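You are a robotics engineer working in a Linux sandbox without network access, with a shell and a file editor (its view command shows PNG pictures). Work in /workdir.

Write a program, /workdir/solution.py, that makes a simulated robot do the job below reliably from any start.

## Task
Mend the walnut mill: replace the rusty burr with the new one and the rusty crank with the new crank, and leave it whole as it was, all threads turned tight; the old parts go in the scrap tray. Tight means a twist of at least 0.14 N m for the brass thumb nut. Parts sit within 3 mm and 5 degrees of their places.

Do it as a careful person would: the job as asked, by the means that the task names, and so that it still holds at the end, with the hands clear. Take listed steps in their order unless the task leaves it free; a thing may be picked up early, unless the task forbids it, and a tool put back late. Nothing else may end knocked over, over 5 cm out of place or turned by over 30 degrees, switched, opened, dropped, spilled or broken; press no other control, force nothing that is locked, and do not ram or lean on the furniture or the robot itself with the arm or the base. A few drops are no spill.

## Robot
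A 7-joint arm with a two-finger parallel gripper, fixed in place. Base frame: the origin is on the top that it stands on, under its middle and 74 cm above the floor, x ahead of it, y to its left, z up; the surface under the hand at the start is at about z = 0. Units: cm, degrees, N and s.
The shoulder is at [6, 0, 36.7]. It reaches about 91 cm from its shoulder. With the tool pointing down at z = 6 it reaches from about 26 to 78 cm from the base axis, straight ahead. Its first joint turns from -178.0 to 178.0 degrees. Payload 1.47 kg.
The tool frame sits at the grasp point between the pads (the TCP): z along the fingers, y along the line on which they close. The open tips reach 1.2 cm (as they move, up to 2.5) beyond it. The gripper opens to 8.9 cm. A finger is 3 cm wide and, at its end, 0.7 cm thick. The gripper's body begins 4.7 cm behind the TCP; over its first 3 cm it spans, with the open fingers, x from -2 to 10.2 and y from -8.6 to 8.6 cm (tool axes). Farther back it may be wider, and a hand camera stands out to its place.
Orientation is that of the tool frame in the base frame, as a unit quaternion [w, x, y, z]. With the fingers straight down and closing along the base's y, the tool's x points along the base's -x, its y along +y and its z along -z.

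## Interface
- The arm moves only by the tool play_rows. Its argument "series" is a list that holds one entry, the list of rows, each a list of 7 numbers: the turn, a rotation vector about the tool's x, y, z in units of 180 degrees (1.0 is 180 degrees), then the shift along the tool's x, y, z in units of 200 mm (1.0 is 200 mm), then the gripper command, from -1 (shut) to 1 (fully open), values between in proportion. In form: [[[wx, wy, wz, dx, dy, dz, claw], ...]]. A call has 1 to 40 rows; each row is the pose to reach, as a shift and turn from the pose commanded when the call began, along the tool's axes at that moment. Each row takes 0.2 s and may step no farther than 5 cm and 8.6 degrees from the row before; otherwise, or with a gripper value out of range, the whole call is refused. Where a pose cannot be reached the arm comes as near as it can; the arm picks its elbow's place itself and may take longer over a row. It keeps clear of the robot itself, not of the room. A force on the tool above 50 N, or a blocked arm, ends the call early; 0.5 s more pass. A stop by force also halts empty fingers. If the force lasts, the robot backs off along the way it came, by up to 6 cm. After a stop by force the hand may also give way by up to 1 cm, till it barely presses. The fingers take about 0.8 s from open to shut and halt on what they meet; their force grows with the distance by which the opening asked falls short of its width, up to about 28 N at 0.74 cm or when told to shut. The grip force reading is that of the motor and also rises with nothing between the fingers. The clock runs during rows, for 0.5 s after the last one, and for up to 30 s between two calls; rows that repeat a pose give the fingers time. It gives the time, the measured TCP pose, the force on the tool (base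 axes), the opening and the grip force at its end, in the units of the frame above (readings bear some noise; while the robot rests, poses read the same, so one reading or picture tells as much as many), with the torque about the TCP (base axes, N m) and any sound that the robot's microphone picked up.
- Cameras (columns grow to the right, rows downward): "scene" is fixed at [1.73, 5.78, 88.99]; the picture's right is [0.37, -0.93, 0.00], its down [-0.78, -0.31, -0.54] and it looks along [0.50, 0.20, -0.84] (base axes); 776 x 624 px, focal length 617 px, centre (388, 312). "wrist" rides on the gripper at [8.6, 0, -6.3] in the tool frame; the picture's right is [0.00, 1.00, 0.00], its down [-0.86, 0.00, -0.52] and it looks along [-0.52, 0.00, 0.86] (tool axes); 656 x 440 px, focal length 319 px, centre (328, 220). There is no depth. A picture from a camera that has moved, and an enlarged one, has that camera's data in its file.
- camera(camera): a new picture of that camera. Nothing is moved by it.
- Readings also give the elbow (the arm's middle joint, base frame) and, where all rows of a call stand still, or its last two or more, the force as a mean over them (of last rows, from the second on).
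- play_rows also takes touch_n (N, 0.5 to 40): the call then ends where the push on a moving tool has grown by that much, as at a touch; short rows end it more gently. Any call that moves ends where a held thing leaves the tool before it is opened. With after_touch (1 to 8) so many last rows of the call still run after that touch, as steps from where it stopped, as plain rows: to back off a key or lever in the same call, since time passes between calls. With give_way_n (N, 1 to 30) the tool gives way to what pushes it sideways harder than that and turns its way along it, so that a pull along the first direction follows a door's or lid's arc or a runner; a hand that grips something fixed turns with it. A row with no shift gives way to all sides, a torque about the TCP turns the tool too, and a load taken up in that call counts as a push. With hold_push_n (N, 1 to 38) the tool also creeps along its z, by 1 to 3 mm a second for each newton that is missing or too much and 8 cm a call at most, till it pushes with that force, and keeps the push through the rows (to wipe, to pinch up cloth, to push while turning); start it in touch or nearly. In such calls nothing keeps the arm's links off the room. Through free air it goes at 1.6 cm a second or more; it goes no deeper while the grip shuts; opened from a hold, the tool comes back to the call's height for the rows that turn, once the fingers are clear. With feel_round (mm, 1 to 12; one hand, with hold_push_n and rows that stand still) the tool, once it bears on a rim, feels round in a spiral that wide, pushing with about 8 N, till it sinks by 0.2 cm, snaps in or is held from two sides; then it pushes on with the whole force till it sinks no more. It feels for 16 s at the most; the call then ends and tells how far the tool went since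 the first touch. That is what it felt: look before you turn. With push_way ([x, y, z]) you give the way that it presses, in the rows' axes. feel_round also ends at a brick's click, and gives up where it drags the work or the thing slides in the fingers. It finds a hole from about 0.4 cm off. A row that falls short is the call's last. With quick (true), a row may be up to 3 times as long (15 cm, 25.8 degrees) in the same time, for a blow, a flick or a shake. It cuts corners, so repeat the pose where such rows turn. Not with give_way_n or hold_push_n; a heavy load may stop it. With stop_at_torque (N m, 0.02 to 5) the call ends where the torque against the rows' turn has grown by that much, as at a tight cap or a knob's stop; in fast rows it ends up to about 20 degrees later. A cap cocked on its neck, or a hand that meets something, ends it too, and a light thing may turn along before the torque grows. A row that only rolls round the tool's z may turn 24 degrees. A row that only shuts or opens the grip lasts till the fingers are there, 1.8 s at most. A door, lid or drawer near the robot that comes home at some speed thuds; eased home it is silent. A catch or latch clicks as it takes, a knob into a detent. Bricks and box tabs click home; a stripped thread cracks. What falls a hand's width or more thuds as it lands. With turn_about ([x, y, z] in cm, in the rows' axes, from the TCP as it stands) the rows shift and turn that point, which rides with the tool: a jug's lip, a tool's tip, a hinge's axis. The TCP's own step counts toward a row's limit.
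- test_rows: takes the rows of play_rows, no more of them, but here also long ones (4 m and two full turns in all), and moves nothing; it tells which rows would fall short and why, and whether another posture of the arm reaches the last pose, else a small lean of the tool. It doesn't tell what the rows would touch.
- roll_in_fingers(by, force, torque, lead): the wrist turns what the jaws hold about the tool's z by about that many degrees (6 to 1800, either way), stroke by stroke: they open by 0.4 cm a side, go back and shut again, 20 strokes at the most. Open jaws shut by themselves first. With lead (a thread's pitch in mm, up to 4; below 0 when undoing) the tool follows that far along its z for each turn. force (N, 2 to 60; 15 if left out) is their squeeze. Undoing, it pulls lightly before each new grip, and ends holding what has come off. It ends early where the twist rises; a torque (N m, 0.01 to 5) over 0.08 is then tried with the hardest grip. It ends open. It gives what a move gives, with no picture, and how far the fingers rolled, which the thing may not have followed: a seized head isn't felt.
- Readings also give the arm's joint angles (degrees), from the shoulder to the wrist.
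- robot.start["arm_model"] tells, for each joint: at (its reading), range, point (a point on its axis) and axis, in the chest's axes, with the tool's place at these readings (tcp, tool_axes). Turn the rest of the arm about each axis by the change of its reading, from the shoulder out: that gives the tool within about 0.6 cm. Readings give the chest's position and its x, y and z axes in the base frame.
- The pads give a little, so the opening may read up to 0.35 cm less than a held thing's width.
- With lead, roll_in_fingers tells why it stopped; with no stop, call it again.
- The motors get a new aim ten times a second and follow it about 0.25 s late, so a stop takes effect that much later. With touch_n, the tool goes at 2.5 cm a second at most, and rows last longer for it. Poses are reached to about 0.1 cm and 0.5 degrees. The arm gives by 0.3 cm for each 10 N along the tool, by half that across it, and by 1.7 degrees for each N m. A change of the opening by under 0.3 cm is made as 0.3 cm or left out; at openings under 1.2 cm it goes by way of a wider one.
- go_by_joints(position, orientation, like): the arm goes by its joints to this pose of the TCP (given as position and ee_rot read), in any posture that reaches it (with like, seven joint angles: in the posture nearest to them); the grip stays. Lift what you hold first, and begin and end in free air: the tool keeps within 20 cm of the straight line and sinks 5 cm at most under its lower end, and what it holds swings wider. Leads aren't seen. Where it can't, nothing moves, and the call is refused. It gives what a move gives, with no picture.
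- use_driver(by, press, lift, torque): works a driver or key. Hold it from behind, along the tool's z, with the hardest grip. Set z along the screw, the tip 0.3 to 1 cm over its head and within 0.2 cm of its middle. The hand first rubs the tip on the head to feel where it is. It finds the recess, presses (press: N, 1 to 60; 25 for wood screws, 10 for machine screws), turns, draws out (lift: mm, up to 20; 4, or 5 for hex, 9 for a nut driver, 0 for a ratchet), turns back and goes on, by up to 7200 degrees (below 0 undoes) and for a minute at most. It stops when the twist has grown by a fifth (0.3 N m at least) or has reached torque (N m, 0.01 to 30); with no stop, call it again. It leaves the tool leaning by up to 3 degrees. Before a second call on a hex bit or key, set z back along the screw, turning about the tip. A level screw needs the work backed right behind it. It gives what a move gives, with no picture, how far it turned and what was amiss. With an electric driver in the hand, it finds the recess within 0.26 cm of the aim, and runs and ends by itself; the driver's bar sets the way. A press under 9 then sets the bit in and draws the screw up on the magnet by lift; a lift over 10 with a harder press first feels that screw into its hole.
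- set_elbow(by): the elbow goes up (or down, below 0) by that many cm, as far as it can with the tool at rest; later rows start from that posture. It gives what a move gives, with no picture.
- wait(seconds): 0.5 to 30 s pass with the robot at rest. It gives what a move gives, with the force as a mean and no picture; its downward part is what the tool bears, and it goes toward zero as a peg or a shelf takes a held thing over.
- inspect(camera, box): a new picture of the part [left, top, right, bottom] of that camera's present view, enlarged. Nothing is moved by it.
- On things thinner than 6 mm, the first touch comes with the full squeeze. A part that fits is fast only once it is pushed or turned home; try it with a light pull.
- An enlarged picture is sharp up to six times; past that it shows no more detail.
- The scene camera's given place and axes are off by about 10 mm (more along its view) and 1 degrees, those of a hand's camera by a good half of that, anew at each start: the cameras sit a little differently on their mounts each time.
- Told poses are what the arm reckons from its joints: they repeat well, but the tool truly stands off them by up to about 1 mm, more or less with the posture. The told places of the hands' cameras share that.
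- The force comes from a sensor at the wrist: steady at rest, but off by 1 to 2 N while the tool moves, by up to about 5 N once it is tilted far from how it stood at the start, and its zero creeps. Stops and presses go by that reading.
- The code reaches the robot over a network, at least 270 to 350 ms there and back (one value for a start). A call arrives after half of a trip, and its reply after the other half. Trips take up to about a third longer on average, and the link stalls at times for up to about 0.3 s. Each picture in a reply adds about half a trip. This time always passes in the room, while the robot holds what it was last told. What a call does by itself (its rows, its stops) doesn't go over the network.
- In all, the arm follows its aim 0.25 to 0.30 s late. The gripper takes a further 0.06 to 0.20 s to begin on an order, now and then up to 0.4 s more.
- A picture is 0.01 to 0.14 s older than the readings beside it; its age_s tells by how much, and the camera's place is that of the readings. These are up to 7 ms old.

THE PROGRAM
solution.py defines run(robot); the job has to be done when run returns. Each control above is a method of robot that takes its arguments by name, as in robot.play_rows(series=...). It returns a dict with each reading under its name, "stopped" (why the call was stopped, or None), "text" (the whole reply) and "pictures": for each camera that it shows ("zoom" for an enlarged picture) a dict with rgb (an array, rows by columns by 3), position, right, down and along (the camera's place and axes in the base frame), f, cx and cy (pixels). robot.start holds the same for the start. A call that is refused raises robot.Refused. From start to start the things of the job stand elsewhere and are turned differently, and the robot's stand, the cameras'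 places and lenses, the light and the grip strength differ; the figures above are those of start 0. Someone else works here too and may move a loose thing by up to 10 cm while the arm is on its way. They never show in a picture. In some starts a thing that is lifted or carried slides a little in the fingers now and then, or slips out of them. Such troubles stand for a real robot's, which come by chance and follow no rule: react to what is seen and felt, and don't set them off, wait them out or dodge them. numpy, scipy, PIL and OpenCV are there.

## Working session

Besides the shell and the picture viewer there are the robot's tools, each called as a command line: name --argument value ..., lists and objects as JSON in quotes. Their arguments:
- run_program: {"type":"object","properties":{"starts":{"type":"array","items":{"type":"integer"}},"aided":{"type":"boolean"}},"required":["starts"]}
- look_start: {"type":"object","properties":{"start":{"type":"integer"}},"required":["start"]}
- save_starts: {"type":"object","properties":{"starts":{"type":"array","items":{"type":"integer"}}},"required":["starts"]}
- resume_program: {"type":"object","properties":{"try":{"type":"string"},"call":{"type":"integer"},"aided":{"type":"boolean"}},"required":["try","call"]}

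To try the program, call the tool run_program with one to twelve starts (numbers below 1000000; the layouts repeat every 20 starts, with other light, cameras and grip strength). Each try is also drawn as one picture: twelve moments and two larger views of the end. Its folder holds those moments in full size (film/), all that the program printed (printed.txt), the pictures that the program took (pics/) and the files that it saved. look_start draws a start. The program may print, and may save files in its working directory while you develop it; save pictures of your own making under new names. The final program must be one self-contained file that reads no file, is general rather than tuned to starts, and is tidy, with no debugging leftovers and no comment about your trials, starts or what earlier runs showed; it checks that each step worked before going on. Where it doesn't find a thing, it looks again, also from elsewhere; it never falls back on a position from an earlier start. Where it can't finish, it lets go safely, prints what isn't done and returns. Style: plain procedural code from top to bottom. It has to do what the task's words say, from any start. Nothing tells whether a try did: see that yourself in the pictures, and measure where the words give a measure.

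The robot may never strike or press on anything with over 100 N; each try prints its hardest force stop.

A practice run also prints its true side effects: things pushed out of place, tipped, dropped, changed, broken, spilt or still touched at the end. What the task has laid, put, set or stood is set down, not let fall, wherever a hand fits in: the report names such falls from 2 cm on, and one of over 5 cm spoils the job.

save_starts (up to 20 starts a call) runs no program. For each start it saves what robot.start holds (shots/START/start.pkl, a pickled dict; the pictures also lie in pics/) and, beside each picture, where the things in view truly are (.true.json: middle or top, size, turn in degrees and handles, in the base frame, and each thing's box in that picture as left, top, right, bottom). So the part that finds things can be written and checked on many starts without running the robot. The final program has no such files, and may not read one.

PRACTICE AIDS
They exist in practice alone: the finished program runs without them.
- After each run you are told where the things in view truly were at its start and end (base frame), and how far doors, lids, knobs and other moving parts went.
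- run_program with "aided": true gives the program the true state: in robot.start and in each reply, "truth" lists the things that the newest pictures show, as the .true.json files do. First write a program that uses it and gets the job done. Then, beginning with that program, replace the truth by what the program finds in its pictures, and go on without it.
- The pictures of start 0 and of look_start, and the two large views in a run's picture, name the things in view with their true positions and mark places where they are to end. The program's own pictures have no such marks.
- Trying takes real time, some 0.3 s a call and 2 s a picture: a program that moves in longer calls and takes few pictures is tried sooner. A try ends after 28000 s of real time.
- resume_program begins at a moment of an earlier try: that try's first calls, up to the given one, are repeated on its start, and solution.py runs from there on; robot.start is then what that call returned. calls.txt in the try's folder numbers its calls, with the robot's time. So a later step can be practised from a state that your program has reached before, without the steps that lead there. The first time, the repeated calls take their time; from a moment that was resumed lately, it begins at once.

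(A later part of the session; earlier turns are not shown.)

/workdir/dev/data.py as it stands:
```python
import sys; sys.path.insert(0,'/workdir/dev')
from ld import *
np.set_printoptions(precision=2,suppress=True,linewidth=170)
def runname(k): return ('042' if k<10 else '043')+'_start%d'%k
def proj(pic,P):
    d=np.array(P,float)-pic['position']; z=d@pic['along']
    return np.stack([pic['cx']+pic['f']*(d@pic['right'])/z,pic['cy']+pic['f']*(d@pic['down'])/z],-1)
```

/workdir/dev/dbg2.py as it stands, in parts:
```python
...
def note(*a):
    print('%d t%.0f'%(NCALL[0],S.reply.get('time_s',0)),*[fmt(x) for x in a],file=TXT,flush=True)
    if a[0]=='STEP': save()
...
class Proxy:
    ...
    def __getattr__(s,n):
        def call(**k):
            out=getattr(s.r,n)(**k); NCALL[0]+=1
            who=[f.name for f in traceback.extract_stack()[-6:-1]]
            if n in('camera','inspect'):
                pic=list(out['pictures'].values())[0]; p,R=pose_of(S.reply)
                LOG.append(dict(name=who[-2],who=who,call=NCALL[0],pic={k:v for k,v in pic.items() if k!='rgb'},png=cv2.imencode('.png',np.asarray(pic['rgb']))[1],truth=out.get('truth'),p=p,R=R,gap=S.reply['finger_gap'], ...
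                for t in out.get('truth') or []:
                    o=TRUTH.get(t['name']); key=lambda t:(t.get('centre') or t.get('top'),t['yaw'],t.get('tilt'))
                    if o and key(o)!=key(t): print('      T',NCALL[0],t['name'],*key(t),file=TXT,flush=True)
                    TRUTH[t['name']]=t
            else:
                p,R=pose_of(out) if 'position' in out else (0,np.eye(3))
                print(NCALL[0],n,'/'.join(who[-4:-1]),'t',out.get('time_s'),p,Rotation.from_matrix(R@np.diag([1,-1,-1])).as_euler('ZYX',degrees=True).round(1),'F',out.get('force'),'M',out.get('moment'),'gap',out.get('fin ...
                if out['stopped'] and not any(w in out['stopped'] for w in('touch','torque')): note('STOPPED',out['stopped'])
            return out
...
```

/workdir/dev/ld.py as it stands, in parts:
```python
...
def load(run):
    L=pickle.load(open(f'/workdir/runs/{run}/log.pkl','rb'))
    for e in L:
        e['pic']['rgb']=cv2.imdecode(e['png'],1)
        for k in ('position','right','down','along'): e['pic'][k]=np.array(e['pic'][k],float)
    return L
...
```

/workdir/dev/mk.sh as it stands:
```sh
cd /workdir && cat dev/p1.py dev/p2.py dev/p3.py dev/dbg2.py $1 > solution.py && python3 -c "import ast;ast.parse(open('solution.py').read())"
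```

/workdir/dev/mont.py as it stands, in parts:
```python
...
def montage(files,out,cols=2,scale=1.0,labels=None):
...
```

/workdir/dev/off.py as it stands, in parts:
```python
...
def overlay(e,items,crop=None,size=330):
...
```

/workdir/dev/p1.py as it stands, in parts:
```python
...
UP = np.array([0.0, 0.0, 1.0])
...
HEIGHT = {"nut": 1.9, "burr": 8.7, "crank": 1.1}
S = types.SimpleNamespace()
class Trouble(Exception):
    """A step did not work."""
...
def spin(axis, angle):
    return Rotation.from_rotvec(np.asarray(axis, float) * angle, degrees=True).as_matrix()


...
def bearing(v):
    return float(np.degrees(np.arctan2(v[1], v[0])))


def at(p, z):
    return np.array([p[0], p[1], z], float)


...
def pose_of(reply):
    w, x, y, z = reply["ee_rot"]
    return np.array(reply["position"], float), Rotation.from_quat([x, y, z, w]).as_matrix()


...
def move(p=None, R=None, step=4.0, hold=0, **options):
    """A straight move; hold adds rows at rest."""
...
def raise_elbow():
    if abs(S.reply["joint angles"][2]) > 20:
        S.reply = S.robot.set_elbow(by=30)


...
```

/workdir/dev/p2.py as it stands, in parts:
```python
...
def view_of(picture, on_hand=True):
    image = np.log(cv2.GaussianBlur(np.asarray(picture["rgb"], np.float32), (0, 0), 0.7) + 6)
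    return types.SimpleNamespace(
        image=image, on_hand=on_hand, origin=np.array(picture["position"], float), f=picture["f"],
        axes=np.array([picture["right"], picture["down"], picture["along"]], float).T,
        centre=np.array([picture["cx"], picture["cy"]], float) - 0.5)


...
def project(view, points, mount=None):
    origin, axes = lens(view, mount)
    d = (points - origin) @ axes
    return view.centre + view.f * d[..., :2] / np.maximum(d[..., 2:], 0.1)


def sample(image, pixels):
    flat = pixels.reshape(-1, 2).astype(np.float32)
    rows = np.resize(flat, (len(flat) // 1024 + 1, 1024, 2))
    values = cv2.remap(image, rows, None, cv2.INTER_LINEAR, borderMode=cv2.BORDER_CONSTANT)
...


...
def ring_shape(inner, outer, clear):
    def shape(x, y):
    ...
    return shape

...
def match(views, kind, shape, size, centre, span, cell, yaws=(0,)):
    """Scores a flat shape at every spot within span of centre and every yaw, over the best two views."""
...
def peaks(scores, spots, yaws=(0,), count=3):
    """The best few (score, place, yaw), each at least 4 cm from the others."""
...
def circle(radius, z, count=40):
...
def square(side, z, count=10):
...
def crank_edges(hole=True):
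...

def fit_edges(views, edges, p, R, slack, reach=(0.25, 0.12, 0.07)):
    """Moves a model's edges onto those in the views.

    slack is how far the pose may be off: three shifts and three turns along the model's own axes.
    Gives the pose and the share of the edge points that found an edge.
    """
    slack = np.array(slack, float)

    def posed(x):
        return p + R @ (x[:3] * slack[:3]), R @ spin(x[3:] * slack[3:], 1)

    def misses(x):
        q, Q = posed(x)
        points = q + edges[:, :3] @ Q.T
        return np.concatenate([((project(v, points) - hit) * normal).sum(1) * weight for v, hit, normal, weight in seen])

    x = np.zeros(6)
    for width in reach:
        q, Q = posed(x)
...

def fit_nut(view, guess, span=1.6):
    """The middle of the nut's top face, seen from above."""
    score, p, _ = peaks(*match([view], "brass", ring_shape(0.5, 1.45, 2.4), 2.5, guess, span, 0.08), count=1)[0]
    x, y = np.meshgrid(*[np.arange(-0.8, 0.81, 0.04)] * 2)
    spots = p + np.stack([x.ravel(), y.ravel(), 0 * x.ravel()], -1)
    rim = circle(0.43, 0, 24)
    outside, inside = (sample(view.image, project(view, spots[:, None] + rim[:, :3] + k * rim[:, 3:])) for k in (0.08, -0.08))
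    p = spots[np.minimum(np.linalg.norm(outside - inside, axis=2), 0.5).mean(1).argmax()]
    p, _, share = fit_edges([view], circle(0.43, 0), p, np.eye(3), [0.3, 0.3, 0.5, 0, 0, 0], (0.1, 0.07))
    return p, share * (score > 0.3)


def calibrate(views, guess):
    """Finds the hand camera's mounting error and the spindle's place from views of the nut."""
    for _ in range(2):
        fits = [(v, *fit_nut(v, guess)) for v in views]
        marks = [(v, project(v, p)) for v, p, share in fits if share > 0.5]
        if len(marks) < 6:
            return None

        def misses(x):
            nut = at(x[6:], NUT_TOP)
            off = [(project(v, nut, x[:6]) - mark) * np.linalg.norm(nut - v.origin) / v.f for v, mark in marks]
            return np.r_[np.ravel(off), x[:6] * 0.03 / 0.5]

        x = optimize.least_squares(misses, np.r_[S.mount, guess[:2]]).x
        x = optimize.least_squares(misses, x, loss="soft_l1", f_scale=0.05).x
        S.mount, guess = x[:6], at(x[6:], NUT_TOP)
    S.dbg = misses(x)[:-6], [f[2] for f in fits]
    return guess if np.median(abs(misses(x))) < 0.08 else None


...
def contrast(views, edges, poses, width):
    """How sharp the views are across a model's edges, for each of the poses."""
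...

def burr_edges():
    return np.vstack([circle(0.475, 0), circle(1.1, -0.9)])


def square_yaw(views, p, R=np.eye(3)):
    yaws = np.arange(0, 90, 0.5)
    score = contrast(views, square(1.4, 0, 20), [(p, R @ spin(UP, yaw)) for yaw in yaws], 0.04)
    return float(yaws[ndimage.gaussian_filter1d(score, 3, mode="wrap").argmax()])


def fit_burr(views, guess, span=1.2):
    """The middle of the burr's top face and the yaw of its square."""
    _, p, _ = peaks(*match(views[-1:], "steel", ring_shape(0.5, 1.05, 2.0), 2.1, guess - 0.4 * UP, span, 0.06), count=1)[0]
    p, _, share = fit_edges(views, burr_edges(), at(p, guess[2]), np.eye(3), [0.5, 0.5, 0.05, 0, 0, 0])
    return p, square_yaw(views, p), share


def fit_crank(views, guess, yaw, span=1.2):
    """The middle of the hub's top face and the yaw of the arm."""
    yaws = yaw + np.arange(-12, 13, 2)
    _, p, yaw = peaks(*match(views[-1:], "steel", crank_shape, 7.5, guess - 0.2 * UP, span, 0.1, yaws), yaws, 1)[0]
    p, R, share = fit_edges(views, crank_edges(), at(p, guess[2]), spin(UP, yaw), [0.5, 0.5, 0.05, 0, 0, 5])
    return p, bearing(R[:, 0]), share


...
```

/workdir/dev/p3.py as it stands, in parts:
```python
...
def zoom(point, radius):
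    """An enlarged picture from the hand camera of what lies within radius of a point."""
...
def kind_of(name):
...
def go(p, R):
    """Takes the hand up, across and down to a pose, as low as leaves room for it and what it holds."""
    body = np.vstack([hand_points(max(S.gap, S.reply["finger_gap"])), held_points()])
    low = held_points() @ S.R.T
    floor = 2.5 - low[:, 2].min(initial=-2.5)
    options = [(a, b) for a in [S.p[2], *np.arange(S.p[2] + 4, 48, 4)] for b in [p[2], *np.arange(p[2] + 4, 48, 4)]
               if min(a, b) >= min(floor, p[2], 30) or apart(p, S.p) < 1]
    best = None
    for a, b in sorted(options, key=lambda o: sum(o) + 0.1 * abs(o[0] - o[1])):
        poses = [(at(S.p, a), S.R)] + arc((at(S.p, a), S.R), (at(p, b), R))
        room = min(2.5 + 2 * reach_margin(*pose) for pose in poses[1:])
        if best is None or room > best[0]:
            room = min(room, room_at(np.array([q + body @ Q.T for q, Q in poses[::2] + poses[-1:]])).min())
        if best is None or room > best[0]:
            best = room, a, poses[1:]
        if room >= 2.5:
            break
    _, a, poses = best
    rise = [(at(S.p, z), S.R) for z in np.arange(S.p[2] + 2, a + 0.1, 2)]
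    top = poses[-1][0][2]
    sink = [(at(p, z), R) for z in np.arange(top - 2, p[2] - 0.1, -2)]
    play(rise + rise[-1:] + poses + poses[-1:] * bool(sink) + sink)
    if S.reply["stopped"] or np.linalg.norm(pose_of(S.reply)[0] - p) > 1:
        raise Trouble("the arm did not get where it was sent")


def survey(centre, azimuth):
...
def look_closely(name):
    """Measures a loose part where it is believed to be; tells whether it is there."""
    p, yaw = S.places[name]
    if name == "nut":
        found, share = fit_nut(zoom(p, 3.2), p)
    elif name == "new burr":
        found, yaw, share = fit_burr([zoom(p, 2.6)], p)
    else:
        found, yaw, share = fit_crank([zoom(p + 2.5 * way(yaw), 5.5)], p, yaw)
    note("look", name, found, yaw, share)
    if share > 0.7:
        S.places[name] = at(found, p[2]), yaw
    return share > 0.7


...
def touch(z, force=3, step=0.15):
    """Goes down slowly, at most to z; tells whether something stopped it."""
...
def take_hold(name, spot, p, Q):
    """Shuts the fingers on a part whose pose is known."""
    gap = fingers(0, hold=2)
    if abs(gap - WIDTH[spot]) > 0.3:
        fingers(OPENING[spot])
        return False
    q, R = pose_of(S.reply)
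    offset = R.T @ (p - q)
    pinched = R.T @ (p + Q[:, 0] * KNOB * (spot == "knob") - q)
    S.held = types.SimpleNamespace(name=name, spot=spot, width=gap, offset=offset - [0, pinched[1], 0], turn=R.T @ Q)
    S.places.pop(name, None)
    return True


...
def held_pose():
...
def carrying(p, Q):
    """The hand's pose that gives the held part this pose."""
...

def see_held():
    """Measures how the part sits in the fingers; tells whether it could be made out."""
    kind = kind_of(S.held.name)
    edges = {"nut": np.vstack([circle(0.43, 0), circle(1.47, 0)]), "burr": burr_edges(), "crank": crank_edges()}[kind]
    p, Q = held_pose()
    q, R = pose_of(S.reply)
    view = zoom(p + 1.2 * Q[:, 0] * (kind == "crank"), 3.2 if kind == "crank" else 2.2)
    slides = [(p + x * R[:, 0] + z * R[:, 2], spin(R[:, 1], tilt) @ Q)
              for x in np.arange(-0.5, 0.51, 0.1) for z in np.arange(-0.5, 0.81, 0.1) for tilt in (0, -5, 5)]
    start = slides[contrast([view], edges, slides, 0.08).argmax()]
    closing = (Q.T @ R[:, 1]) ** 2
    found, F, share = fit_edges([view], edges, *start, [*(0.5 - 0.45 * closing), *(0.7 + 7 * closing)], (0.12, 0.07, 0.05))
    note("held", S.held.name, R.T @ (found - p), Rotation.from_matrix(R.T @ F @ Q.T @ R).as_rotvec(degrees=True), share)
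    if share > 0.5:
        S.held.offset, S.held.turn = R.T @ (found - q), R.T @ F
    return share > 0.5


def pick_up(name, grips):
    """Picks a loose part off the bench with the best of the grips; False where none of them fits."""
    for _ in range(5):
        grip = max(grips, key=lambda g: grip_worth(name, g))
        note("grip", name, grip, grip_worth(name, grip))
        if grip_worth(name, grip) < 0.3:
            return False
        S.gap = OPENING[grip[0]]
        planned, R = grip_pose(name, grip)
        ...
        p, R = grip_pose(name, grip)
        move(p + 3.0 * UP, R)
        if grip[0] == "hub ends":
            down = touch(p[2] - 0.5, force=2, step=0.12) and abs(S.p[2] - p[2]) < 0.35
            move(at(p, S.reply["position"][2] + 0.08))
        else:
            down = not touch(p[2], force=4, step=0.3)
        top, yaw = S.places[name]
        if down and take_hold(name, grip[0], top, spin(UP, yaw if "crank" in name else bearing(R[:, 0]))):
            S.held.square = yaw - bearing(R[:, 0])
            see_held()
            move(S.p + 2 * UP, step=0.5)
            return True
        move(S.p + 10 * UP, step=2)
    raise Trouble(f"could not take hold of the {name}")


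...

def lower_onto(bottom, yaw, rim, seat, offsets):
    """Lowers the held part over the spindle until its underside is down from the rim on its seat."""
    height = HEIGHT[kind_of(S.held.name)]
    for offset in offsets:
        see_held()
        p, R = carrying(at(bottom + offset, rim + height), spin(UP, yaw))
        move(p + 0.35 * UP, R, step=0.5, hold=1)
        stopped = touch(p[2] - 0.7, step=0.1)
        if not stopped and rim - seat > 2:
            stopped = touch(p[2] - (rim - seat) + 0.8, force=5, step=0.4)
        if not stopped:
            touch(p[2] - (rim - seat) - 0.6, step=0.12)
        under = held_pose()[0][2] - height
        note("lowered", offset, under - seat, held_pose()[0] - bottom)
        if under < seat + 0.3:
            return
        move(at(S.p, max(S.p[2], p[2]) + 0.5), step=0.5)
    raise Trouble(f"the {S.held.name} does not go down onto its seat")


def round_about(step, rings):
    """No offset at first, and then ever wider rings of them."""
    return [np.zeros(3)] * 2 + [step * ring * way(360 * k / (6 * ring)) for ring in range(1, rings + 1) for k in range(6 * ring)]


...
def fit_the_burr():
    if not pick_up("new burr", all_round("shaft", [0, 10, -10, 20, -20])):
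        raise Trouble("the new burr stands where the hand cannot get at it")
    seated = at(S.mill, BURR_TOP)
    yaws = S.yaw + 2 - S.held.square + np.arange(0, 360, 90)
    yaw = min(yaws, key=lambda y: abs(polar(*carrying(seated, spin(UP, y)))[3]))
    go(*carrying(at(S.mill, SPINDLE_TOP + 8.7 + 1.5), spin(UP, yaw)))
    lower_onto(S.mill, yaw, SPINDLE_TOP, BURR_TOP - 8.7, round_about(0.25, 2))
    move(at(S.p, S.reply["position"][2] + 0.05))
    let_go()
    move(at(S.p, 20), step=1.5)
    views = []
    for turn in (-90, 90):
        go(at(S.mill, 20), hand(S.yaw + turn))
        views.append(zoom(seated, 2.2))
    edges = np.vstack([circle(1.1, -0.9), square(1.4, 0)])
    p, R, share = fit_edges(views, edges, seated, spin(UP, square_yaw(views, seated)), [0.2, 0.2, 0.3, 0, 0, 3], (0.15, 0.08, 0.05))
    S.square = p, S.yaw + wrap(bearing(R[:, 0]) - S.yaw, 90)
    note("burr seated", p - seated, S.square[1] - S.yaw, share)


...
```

```bash
cd /workdir/dev && cat >> off.py <<'EOF'
def runlog(run):
    L=load(run)
    for e in L: e['v']=view_of(e['pic'],e['pic']['f']>0 and abs(e['pic']['position'][2]-89)>8)
    S.mount=L[-1]['mount']; S.wood=L[-1]['wood']
    return L
def true(e,name):
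    return ([t for t in e['truth'] or [] if t['name']==name] or [None])[0]
EOF
cat > t3.py <<'EOF'
from off import *
ims=[]
for r in ('045_start10','045_start12'):
    L=runlog(r)
    for e in L:
        if e['call'] in (120,122,126) or (e['call']==129 and '10' in r):
            t=true(e,'new burr'); p=at(t['centre'],t['centre'][2]+4.3)
            p,R,sh=fit_edges([e['v']],burr_edges(),p,np.eye(3),[.5,.5,.001,0,0,0])
            ims.append(overlay(e,[(burr_edges(),p,R,(255,0,0))]))
    ims.append(cv2.resize(e['pic']['rgb'],(330,330))) if '12' in r else 0
montage(ims,'m1.png',4)
EOF
python3 t3.py
```

```text
(no output)
```

View /workdir/dev/m1.png

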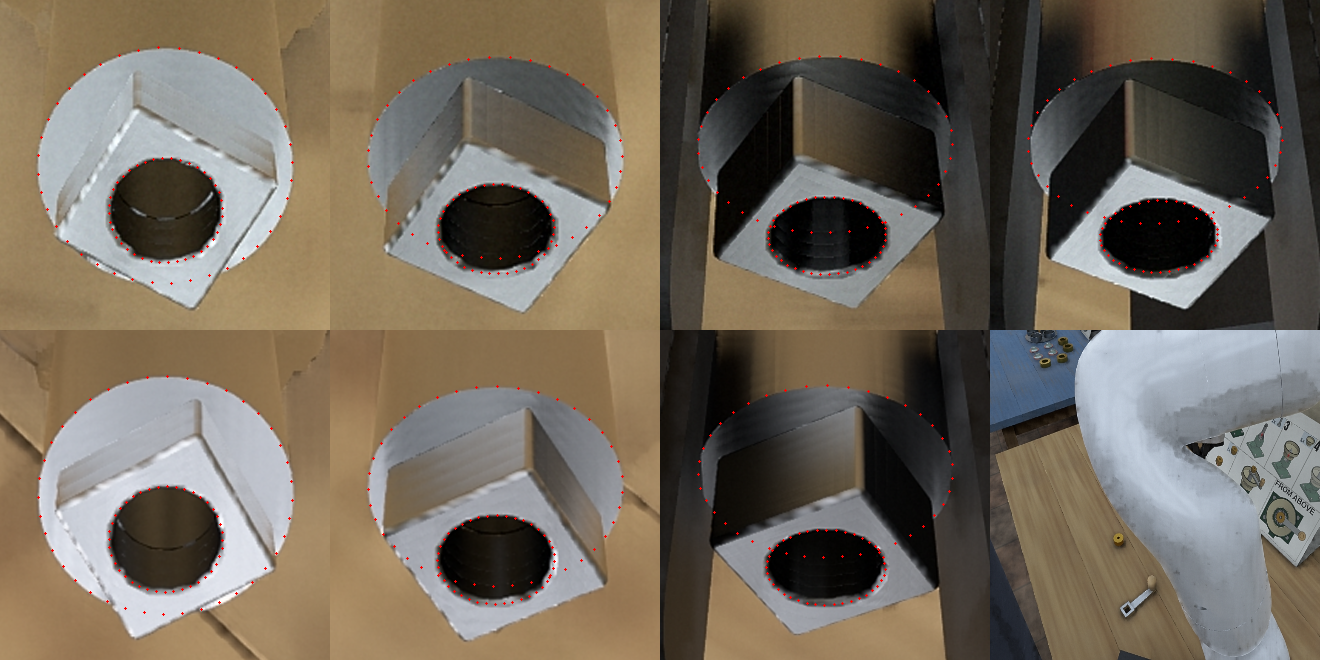

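```bash
cd /workdir && grep -E "go |stroke" runs/045_start12/moves.txt | awk '{ $2=""; print }' | sed -e 's/ F \[[^]]*\] M \[[^]]*\]//' | cut -c 1-150 | awk 'NR<8 || NR>14'
```

```text
36  run/remove_nut/go t 58.5 [47.32 16.38 20.98] [-123.5 0.1 0.1] gap 4.21 [-5, 6, 27, 132, -4, 43, 148]
41  run/remove_nut/stroke t 69.4 [47.26 16.3 17.41] [166.9 0. 0. ] gap 2.89 [-51, 34, 75, 130, -46, 50, -113]
43  run/remove_nut/stroke t 74.5 [47.28 16.28 17.4 ] [-123.4 -0.1 -0.1] gap 4.25 [-9, 11, 31, 133, -9, 38, 152]
45  run/remove_nut/stroke t 79.8 [47.33 16.3 17.51] [166.7 0.2 -0.1] gap 3.0 [-51, 33, 75, 131, -45, 49, -113]
47  run/remove_nut/stroke t 84.9 [47.28 16.26 17.48] [-123.4 0.3 0. ] gap 4.21 [-6, 10, 28, 134, -8, 37, 151]
49  run/remove_nut/stroke t 90.3 [47.29 16.33 17.57] [166.7 0.3 -0. ] gap 2.96 [-51, 33, 75, 131, -44, 49, -113]
51  run/remove_nut/stroke t 95.5 [47.34 16.32 17.61] [-123.4 0.1 -0.1] gap 4.21 [-6, 10, 27, 133, -8, 38, 150]
79  run/remove_nut/stroke t 155.6 [47.26 16.37 17.98] [-123.6 0.1 0.1] gap 4.25 [-5, 10, 27, 133, -7, 38, 150]
81  run/remove_nut/stroke t 160.9 [47.28 16.34 18.13] [166.6 0.1 -0.1] gap 3.0 [-50, 29, 74, 131, -39, 47, -117]
85  remove_nut/set_down/go t 172.9 [44.21 34.03 6.83] [30. 0.1 0. ] gap 2.96 [14, 38, 28, 117, -32, 33, 34]
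91  run/remove_crank/go t 184.7 [47.24 16.34 26.93] [45. -0.2 0.2] gap 4.17 [-21, -1, 42, 128, 2, 53, -25]
93  remove_crank/take_off_mill/go t 196.6 [47.39 16.55 20.95] [-132.5 -10.1 -0.2] gap 3.86 [-11, 14, 36, 122, -14, 57, 166]
99  remove_crank/scrap/go t 213.4 [61.88 32.51 13.95] [ 29.9 -19.5 -0.2] gap 2.81 [-7, 48, 43, 100, -58, 32, 37]
106  remove_burr/take_off_mill/go t 235.4 [47.03 16.2 21.05] [ 21.7 -11.9 -0.2] gap 3.55 [-74, 12, 94, 143, -25, 28, 18]
112  remove_burr/scrap/go t 252.4 [66.07 41.59 14.04] [ 30. -11.9 -0.3] gap 2.15 [-123, -65, 140, 63, 42, 54, -13]
119  fit_the_burr/pick_up/go t 267.2 [40.46 1.33 21.69] [ 0.1 -0.2 0.1] gap 3.55 [-59, -28, 62, 150, 33, 49, -23]
128  run/fit_the_burr/go t 280.6 [46.05 11.79 28.51] [11.8 1.3 0.1] gap 0.0 [-59, -20, 70, 130, 22, 60, -12] stopped in row 9: the held thing left the
```

```bash
cd /workdir && python3 - <<'EOF'
s=open('dev/p2.py').read()
s=s.replace('''def fit_edges(views, edges, p, R, slack, reach=(0.25, 0.12, 0.07)):
    """Moves a model's edges onto those in the views.

    slack is how far the pose may be off: three shifts and three turns along the model's own axes.
    Gives the pose and the share of the edge points that found an edge.
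    """
    slack = np.array(slack, float)

    def posed(x):
        return p + R @ (x[:3] * slack[:3]), R @ spin(x[3:] * slack[3:], 1)
''','''def fit_edges(views, edges, p, R, slack, reach=(0.25, 0.12, 0.07), axes=None):
    """Moves a model's edges onto those in the views.

    slack is how far the pose may be off: three shifts and three turns, along the model's own axes
    unless others are given. Gives the pose and the share of the edge points that found an edge.
    """
    slack, axes = np.array(slack, float), R if axes is None else axes

    def posed(x):
        return p + axes @ (x[:3] * slack[:3]), spin(axes @ (x[3:] * slack[3:]), 1) @ R
''')
a=s.index('def burr_edges'); b=s.index('def square_yaw')
s=s[:a]+'''def burr_edges(view, p, R):
    """The edges of the burr's top, and the half of its shoulder that faces the camera."""
    shoulder = circle(1.1, -0.9)
    return np.vstack([circle(0.475, 0), square(1.4, 0), shoulder[shoulder[:, 3:] @ (R.T @ (view.origin - p)) > 0]])


'''+s[b:]
a=s.index('def fit_burr'); b=s.index('def fit_crank')
s=s[:a]+'''def fit_burr(view, guess, span=1.2):
    """The middle of the burr's top face and the yaw of its square."""
    _, p, _ = peaks(*match([view], "steel", ring_shape(0.5, 1.05, 2.0), 2.1, guess - 0.3 * UP, span, 0.06), count=1)[0]
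    p = find_hole(view, at(p, guess[2]), 0.475)
    R = spin(UP, square_yaw([view], p))
    p, R, share = fit_edges([view], burr_edges(view, p, R), p, R, [0.3, 0.3, 0, 0, 0, 3], (0.1, 0.06))
    return p, bearing(R[:, 0]), share


'''+s[b:]
a=s.index('def fit_nut'); b=s.index('def calibrate')
s=s[:a]+'''def find_hole(view, p, radius):
    """The middle of the round hole near p."""
    x, y = np.meshgrid(*[np.arange(-0.8, 0.81, 0.04)] * 2)
    spots = p + np.stack([x.ravel(), y.ravel(), 0 * x.ravel()], -1)
    rim = circle(radius, 0, 24)
    outside, inside = (sample(view.image, project(view, spots[:, None] + rim[:, :3] + k * rim[:, 3:])) for k in (0.08, -0.08))
    return spots[np.minimum(np.linalg.norm(outside - inside, axis=2), 0.5).mean(1).argmax()]


def fit_nut(view, guess, span=1.6, slack=0):
    """The middle of the nut's top face, seen from above."""
    score, p, _ = peaks(*match([view], "brass", ring_shape(0.5, 1.45, 2.4), 2.5, guess, span, 0.08), count=1)[0]
    p, _, share = fit_edges([view], circle(0.43, 0), find_hole(view, p, 0.43), np.eye(3), [0.3, 0.3, slack, 0, 0, 0], (0.1, 0.07))
    return p, share * (score > 0.3)


'''+s[b:]
s=s.replace("*fit_nut(v, guess))","*fit_nut(v, guess, slack=0.5))")
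s=s.replace("spin(UP, yaw), [0.5, 0.5, 0.05, 0, 0, 5])","spin(UP, yaw), [0.5, 0.5, 0, 0, 0, 5])")
open('dev/p2.py','w').write(s)

s=open('dev/p3.py').read()
s=s.replace("fit_burr([zoom(p, 2.6)], p)","fit_burr(zoom(p, 2.6), p)")
a=s.index('def see_held'); b=s.index('def pick_up')
s=s[:a]+'''def see_held():
    """Looks whether the part has slid in the fingers since the last look, and follows it if so."""
    held, kind = S.held, kind_of(S.held.name)
    q, R = pose_of(S.reply)
    offset, turn = held.seen or (held.offset, held.turn)
    p, Q = q + R @ offset, R @ turn
    view = zoom(p + 1.2 * Q[:, 0] * (kind == "crank"), 3.2 if kind == "crank" else 2.2)
    edges = {"nut": np.vstack([circle(0.43, 0), circle(1.47, 0)]), "burr": burr_edges(view, p, Q), "crank": crank_edges()}[kind]
    slides = [(p + x * R[:, 0] + z * R[:, 2], spin(R[:, 1], tilt) @ Q)
              for x in np.arange(-0.6, 0.61, 0.1) for z in np.arange(-0.5, 0.81, 0.1) for tilt in (0, -5, 5, -10, 10)]
    start = slides[contrast([view], edges, slides, 0.08).argmax()]
    found, F, share = fit_edges([view], edges, *start, [0.5, 0.1, 0.5, 0.5, 8, 3], (0.12, 0.07, 0.05), axes=R)
    shift, turned = R.T @ (found - p), R.T @ F @ turn.T
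    note("held", held.name, shift, Rotation.from_matrix(turned).as_rotvec(degrees=True), share)
    if share < 0.5:
        return
    slid = np.linalg.norm(shift) > 0.1 or np.degrees(Rotation.from_matrix(turned).magnitude()) > 1.5
    if held.seen and slid:
        held.offset, held.turn = held.offset + shift, turned @ held.turn
    if slid or not held.seen:
        held.seen = R.T @ (found - q), R.T @ F


'''+s[b:]
s=s.replace("S.held = types.SimpleNamespace(name=name, spot=spot, width=gap, offset","S.held = types.SimpleNamespace(name=name, spot=spot, width=gap, seen=None, offset")
s=s.replace('''spin(UP, yaw if "crank" in name else bearing(R[:, 0]))):
            S.held.square = yaw - bearing(R[:, 0])
''','''spin(UP, bearing(R[:, 0]) if name == "nut" else yaw)):
''')
s=s.replace("yaws = S.yaw + 2 - S.held.square + np.arange(0, 360, 90)","yaws = S.yaw + 2 + np.arange(0, 360, 90)")
s=s.replace('''        raise Trouble("the arm did not get where it was sent")
''','''        raise Trouble("the arm did not get where it was sent")
    raise_elbow()
''')
a=s.index('def lower_onto'); b=s.index('def round_about')
s=s[:a]+'''def lower_onto(axis, yaw, rim, seat, offsets):
    """Lowers the held part over the spindle until its underside is down from the rim on its seat.

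    Each offset is one try. A tall part is tilted to shift its foot, since the place of its top is known.
    """
    height = HEIGHT[kind_of(S.held.name)]
    for offset in offsets:
        see_held()
        top, Q = at(axis, rim + height), spin(UP, yaw)
        offset = spin(UP, bearing(S.R[:, 0])) @ offset
        p, R = carrying(top, spin(np.cross(offset, UP), np.degrees(1 / height)) @ Q) if height > 5 else carrying(top + offset, Q)
        move(p + 0.35 * UP, R, step=0.5, hold=1)
        stopped = touch(p[2] - 0.7, step=0.1)
        if not stopped and height > 5:
            move(R=carrying(top, Q)[1] if np.linalg.norm(offset) < 0.01 else R)
            stopped = touch(p[2] - (rim - seat) + 0.8, force=8, step=0.4)
        if not stopped:
            touch(p[2] - (rim - seat) - 0.6, step=0.12)
        under = held_pose()[0][2] - height
        note("lowered", offset, under - seat, held_pose()[0] - axis, S.reply["force"])
        if under < seat + 0.3:
            return
        move(at(S.p, max(S.p[2], p[2]) + 0.5), step=0.5)
    raise Trouble(f"the {S.held.name} does not go down onto its seat")


'''+s[b:]
open('dev/p3.py','w').write(s)
s=open('dev/dbg2.py').read()
s=s.replace("for w in('touch','torque')","for w in('as was asked','torque')")
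open('dev/dbg2.py','w').write(s)
EOF
sh dev/mk.sh
```

```text
(no output)
```

run_program --starts '[10,2,5,9,14,18]' --aided true

```text
start 10: the program ran to its end; ended at 581 s after 282 calls; force stops 0; side effects: wm nut is still touched; picture: runs/046_start10/film.png
truly, at the start (base frame, cm): new burr middle [25.5, 28.1, 4.4], turned 120.0 degrees; enamel hopper middle [40.3, 16.3, 9.8], turned -135.0 degrees; new crank middle [31.1, -1.5, 2.3], turned -172.0 degrees; brass thumb nut middle [40.3, 16.3, 15.3], turned -135.0 degrees; rusty burr middle [40.3, 16.3, 9.9], turned -135.0 degrees; rusty crank middle [37.4, 13.3, 15.5], turned -135.0 degrees; scrap top [58.0, 36.8, 0.4], turned -135.0 degrees; leaflet middle [62.0, -10.8, 13.3], turned -132.0 degrees
truly, at the end (base frame, cm): new burr middle [40.4, 16.3, 9.9], turned 45.0 degrees; enamel hopper middle [40.3, 16.3, 9.8], turned -135.0 degrees; new crank middle [37.2, 13.7, 15.5], turned -142.0 degrees; brass thumb nut middle [40.3, 16.3, 15.3], turned 40.0 degrees; rusty burr middle [56.4, 31.8, 4.8], turned -129.0 degrees; rusty crank middle [56.7, 38.7, 2.7], turned -150.0 degrees; scrap top [58.0, 36.8, 0.4], turned -135.0 degrees; scrap tray middle [58.0, 36.8, 1.4], turned -135.0 degrees; leaflet middle [62.0, -10.8, 13.3], turned -132.0 degrees
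Not done: fit_the_nut the nut does not get tight

start 2: the program ran to its end; ended at 609 s after 290 calls; force stops 0; side effects: wm nut is still touched; picture: runs/046_start2/film.png
truly, at the start (base frame, cm): new burr middle [40.0, 4.8, 4.4], turned -51.0 degrees; enamel hopper middle [50.9, 26.9, 9.8], turned -135.0 degrees; new crank middle [28.8, 16.5, 2.3], turned -30.0 degrees; brass thumb nut middle [50.9, 26.9, 15.3], turned -135.0 degrees; rusty burr middle [50.9, 26.9, 9.9], turned -135.0 degrees; rusty crank middle [48.0, 24.0, 15.5], turned -135.0 degrees; scrap top [68.6, 47.4, 0.4], turned -135.0 degrees
truly, at the end (base frame, cm): new burr middle [51.0, 26.8, 9.9], turned -43.0 degrees; enamel hopper middle [50.9, 26.9, 9.8], turned -135.0 degrees; new crank middle [47.9, 24.1, 15.5], turned -139.0 degrees; brass thumb nut middle [50.9, 26.9, 15.3], turned 39.0 degrees; rusty burr middle [67.2, 49.1, 4.8], turned -120.0 degrees; rusty crank middle [65.8, 44.6, 2.7], turned -14.0 degrees; scrap top [68.5, 47.3, 0.4], turned -135.0 degrees; scrap tray middle [68.5, 47.3, 1.4], turned -135.0 degrees; leaflet middle [79.2, 11.0, 13.3], turned -141.0 degrees
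Not done: fit_the_nut the nut does not get tight

start 5: the program ran to its end; ended at 630 s after 293 calls; force stops 0; side effects: wm nut is still touched; picture: runs/046_start5/film.png
truly, at the start (base frame, cm): new burr middle [36.4, 30.1, 4.4], turned -112.0 degrees; enamel hopper middle [50.9, 19.8, 9.8], turned -135.0 degrees; new crank middle [48.0, 1.8, 2.3], turned -109.0 degrees; brass thumb nut middle [50.9, 19.8, 15.3], turned -135.0 degrees; rusty burr middle [50.9, 19.8, 9.9], turned -135.0 degrees; rusty crank middle [48.0, 16.9, 15.5], turned -135.0 degrees; scrap top [68.6, 40.3, 0.4], turned -135.0 degrees
truly, at the end (base frame, cm): new burr middle [51.0, 19.8, 9.9], turned -129.0 degrees; enamel hopper middle [50.9, 19.8, 9.8], turned -135.0 degrees; new crank middle [48.2, 16.8, 15.5], turned -132.0 degrees; brass thumb nut middle [50.9, 19.8, 15.3], turned 24.0 degrees; rusty burr middle [73.3, 41.9, 4.8], turned -128.0 degrees; rusty crank middle [67.2, 40.6, 2.7], turned 60.0 degrees; scrap top [68.6, 40.3, 0.4], turned -135.0 degrees; scrap tray middle [68.6, 40.3, 1.4], turned -135.0 degrees; leaflet middle [74.1, -1.7, 13.3], turned -141.0 degrees
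Not done: fit_the_nut the nut does not get tight

start 9: the program crashed; ended at 449 s after 216 calls; force stops 0; side effects: none; picture: runs/046_start9/film.png
truly, at the start (base frame, cm): new burr middle [43.3, 11.7, 4.4], turned 47.0 degrees; enamel hopper middle [43.8, 26.9, 9.8], turned -135.0 degrees; new crank middle [33.3, 3.4, 2.3], turned -113.0 degrees; brass thumb nut middle [43.8, 26.9, 15.3], turned -135.0 degrees; rusty burr middle [43.8, 26.9, 9.9], turned -135.0 degrees; rusty crank middle [40.9, 24.0, 15.5], turned -135.0 degrees; scrap top [61.5, 47.4, 0.4], turned -135.0 degrees; leaflet middle [66.2, 10.6, 13.3], turned -138.0 degrees
truly, at the end (base frame, cm): new burr middle [43.8, 26.9, 9.9], turned 47.0 degrees; enamel hopper middle [43.9, 26.9, 9.8], turned -135.0 degrees; new crank middle [28.8, 10.5, 1.3], turned 25.0 degrees; brass thumb nut middle [43.8, 26.9, 16.0], turned 87.0 degrees; rusty burr middle [64.8, 48.6, 4.8], turned -125.0 degrees; rusty crank middle [59.1, 44.2, 2.7], turned 105.0 degrees; scrap top [61.5, 47.1, 0.4], turned -135.0 degrees; leaflet middle [66.2, 10.6, 13.3], turned -138.0 degrees; scrap tray middle [61.5, 47.1, 1.4], turned -135.0 degrees
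Traceback (most recent call last):
  File "solution.py", line 1194, in run
    try: _run(Proxy(robot))
         ~~~~^^^^^^^^^^^^^^
  File "solution.py", line 1155, in run
    step()
    ~~~~^^
  File "solution.py", line 1020, in fit_the_nut
    stroke(back % 360 if back % 360 < 330 else wrap(back))
    ~~~~~~^^^^^^^^^^^^^^^^^^^^^^^^^^^^^^^^^^^^^^^^^^^^^^^^
  File "solution.py", line 959, in stroke
    return play([(at(S.mill, S.p[2] + rise * k / n), spin(UP, angle * k / n) @ S.R) for k in range(1, n + 1)], **options)
  File "solution.py", line 112, in play
    S.reply = S.robot.play_rows(series=[rows], **options)
              ~~~~~~~~~~~~~~~~~^^^^^^^^^^^^^^^^^^^^^^^^^^
  File "solution.py", line 1176, in call
    out=getattr(s.r,n)(**k); NCALL[0]+=1
Refused: row 1 steps farther than a row can; nothing moved

start 14: the program ran to its end; ended at 237 s after 114 calls; force stops 0; side effects: wm burr old is still touched; picture: runs/046_start14/film.png
truly, at the start (base frame, cm): new burr middle [51.8, 9.5, 4.4], turned -16.0 degrees; enamel hopper middle [47.4, 23.3, 9.8], turned -135.0 degrees; new crank middle [34.1, 6.5, 2.3], turned 81.0 degrees; brass thumb nut middle [47.4, 23.3, 15.3], turned -135.0 degrees; rusty burr middle [47.4, 23.3, 9.9], turned -135.0 degrees; rusty crank middle [44.5, 20.4, 15.5], turned -135.0 degrees; scrap top [65.1, 43.8, 0.4], turned -135.0 degrees; scrap tray middle [65.1, 43.8, 1.4], turned -135.0 degrees
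truly, at the end (base frame, cm): new burr middle [51.8, 9.5, 4.4], turned -16.0 degrees; enamel hopper middle [47.4, 23.3, 9.8], turned -135.0 degrees; new crank middle [34.1, 6.5, 2.3], turned 81.0 degrees; brass thumb nut middle [33.7, 34.8, 1.0], turned -87.0 degrees; rusty burr middle [47.4, 23.3, 21.1], turned -134.0 degrees; rusty crank middle [64.1, 43.8, 2.7], turned -149.0 degrees; scrap top [65.1, 43.8, 0.4], turned -135.0 degrees; leaflet middle [58.7, -7.2, 13.3], turned -137.0 degrees; scrap tray middle [65.1, 43.8, 1.4], turned -135.0 degrees
Not done: remove_burr found no room in the tray for the rusty burr

start 18: the program ran to its end; ended at 614 s after 308 calls; force stops 0; side effects: wm nut is still touched; picture: runs/046_start18/film.png
truly, at the start (base frame, cm): new burr middle [38.7, 13.8, 4.4], turned 80.0 degrees; enamel hopper middle [47.4, 30.4, 9.8], turned -135.0 degrees; new crank middle [25.3, 35.9, 2.3], turned -69.0 degrees; brass thumb nut middle [47.4, 30.4, 15.3], turned -135.0 degrees; rusty burr middle [47.4, 30.4, 9.9], turned -135.0 degrees; rusty crank middle [44.5, 27.5, 15.5], turned -135.0 degrees; scrap top [65.1, 50.9, 0.4], turned -135.0 degrees; leaflet middle [59.5, 0.3, 13.3], turned -119.0 degrees
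truly, at the end (base frame, cm): new burr middle [47.4, 30.4, 9.9], turned 150.0 degrees; enamel hopper middle [47.4, 30.4, 9.8], turned -135.0 degrees; new crank middle [45.2, 26.9, 15.5], turned -121.0 degrees; brass thumb nut middle [47.4, 30.4, 15.3], turned 41.0 degrees; rusty burr middle [63.6, 52.6, 4.8], turned -126.0 degrees; rusty crank middle [62.4, 48.1, 2.7], turned -15.0 degrees; scrap top [64.9, 50.8, 0.4], turned -135.0 degrees; scrap tray middle [64.9, 50.8, 1.4], turned -135.0 degrees; leaflet middle [59.5, 0.3, 13.3], turned -119.0 degrees
Not done: fit_the_nut the nut does not get tight
```

```bash
cd /workdir; wc -l dev/p?.py; sed -n '/fit_the_burr/,$p' runs/046_start10/log.txt | cut -c 1-210 | head -64; echo; sed -n '/fit_the_crank/,$p' runs/046_start9/log.txt | cut -c 1-200
```

```text
  167 dev/p1.py
  396 dev/p2.py
  597 dev/p3.py
 1160 total
118 t257 STEP fit_the_burr
118 t257 grip new burr ('shaft', 60, 0) 2.49
      T 120 rusty burr [56.4, 31.8, 4.8] -129.0 0
120 t262 look new burr [25.47 28.    8.7 ] 30.21 0.97
122 t264 look new burr [25.44 28.03  8.7 ] 30.72 0.95
126 t271 held new burr [-0.1   0.07  0.12] [ 0.36  2.78 -0.42] 0.99
      T 129 new burr [40.3, 16.2, 21.1] 46.0 0
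129 t278 held new burr [ 0.01 -0.04  0.02] [-0.39  0.03 -0.41] 0.98
134 t292 lowered [0. 0. 0.] -0.01 [-0.07  0.01 -2.11] [0.1, 0.1, -2.6]
      T 139 new burr [40.3, 16.2, 9.9] 46.0 0
141 t310 burr seated [ 0.02 -0.    0.04] 1.22 0.86
141 t310 STEP fit_the_crank
141 t310 grip new crank ('hub ends', 90, 0) 2.34
143 t314 look new crank [35.11 -0.96  1.1 ] -172.24 0.91
145 t316 look new crank [35.11 -0.99  1.1 ] -172.49 0.93
      T 150 new crank [31.1, -1.5, 2.3] -173.0 0
150 t327 held new crank [-0.28  0.01  0.34] [-0.51 -1.02  0.35] 0.85
      T 153 new crank [37.5, 13.3, 18.9] -134.0 0
153 t333 held new crank [-0.02  0.04 -0.  ] [-0.15  0.81 -0.15] 0.86
156 t341 lowered [0. 0. 0.] -0.02 [0.02 0.01 0.14] [0.1, -0.4, 0.4]
      T 163 new burr [40.3, 16.3, 9.9] 46.0 0
      T 163 new crank [37.3, 13.0, 15.1] -134.0 13
163 t355 crank hangs [-0.25 -0.05  0.16] [-133.01   11.37   -2.58] 0.86
163 t355 STEP fit_the_nut
163 t355 grip nut ('nut', 45, 0) 2.50
165 t360 look nut [37.15 33.81  1.9 ] 60 1.00
167 t362 look nut [37.18 33.81  1.9 ] 60 1.00
      T 171 brass thumb nut [37.3, 33.8, 1.0] -84.0 0
171 t369 held nut [-0.07  0.07  0.04] [-0.34 -0.51 -0.09] 0.97
      T 175 brass thumb nut [40.3, 16.1, 18.2] 41.0 0
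175 t379 held nut [-0.05 -0.1  -0.  ] [ 0.03 -0.18  0.11] 0.97
177 t384 nut touches [-0.   -0.05 -0.06] [-0.2, -0.2, 0.4]
181 t394 pull 0.22 -7.17
188 t411 stroke None 0.03 [-0.1, 2.1, -0.1] [40.28, 16.33, 17.81]
195 t428 stroke None 0.02 [-0.3, 4.5, 0.1] [40.29, 16.33, 17.75]
202 t445 stroke None 0.03 [-0.1, 3.0, 0.0] [40.27, 16.34, 17.59]
209 t462 stroke None 0.04 [0.0, 2.6, -0.1] [40.28, 16.3, 17.51]
216 t479 stroke None 0.04 [0.3, 2.0, 0.1] [40.27, 16.31, 17.38]
223 t496 stroke None 0.03 [0.1, 2.9, -0.1] [40.28, 16.3, 17.31]
230 t510 stroke stopped in row 12: the torque grew by the amount asked; the commanded pose is now the measured one -0.04 [-1.0, -1.5, 0.1] [40.22, 16.24, 17.27]
237 t520 stroke stopped in row 2: the torque grew by the amount asked; the commanded pose is now the measured one -0.03 [2.3, 0.1, 0.2] [40.35, 16.26, 17.25]
244 t530 stroke stopped in row 2: the torque grew by the amount asked; the commanded pose is now the measured one -0.07 [2.2, -0.1, 0.0] [40.29, 16.28, 17.25]
251 t540 stroke stopped in row 2: the torque grew by the amount asked; the commanded pose is now the measured one -0.10 [0.9, -0.1, 0.3] [40.3, 16.28, 17.24]
258 t550 stroke stopped in row 2: the torque grew by the amount asked; the commanded pose is now the measured one -0.06 [0.4, 0.2, 0.2] [40.34, 16.29, 17.24]
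265 t559 stroke stopped in row 2: the torque grew by the amount asked; the commanded pose is now the measured one -0.07 [1.4, 0.3, 0.1] [40.36, 16.27, 17.26]
272 t569 stroke stopped in row 2: the torque grew by the amount asked; the commanded pose is now the measured one -0.03 [2.5, -0.4, 0.0] [40.29, 16.28, 17.27]
279 t579 stroke stopped in row 2: the torque grew by the amount asked; the commanded pose is now the measured one -0.03 [0.1, 0.3, 0.2] [40.28, 16.28, 17.27]
      T 281 new burr [40.4, 16.3, 9.9] 45.0 0
      T 281 new crank [37.2, 13.7, 15.5] -142.0 2
      T 281 brass thumb nut [40.3, 16.3, 15.3] 40.0 0

171 t358 STEP fit_the_crank
171 t358 grip new crank ('hub ends', 90, 0) 2.43
173 t362 look new crank [34.86  7.02  1.1 ] -113.11 0.94
175 t364 look new crank [34.87  7.04  1.1 ] -113.18 0.94
180 t375 held new crank [-0.19  0.01  0.23] [-1.75  0.33 -1.11] 0.96
      T 183 new crank [41.0, 24.0, 19.0] -133.0 0
183 t382 held new crank [-0.01 -0.   -0.01] [ 0.23 -0.15  0.25] 0.87
186 t389 lowered [0. 0. 0.] -0.04 [-0.01  0.02  0.08] [-0.2, -0.4, 0.7]
      T 193 new burr [43.8, 26.9, 9.9] 47.0 0
      T 193 enamel hopper [43.9, 26.9, 9.8] -135.0 0
      T 193 new crank [28.8, 10.5, 1.3] 25.0 91
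193 t403 crank hangs [-0.45  0.68 -1.11] [-129.29    4.7    -3.75] 0.44
193 t403 STEP fit_the_nut
193 t403 grip nut ('nut', 60, 0) 2.50
      T 195 new crank [28.8, 10.5, 1.3] 25.0 90
195 t409 look nut [30.18 38.28  1.9 ] 60 1.00
197 t411 look nut [30.15 38.25  1.9 ] 60 1.00
      T 201 brass thumb nut [30.1, 38.4, 1.0] -95.0 0
201 t418 held nut [-0.06  0.02  0.07] [-0.23 -0.39 -0.01] 0.99
      T 206 brass thumb nut [43.7, 26.8, 18.2] 22.0 0
206 t429 held nut [-0.02 -0.08 -0.  ] [-0.34 -0.19 -0.04] 0.97
208 t433 nut touches [0.   0.08 0.1 ] [-0.4, 0.2, 0.4]
212 t444 pull -2.77 -11.80
```

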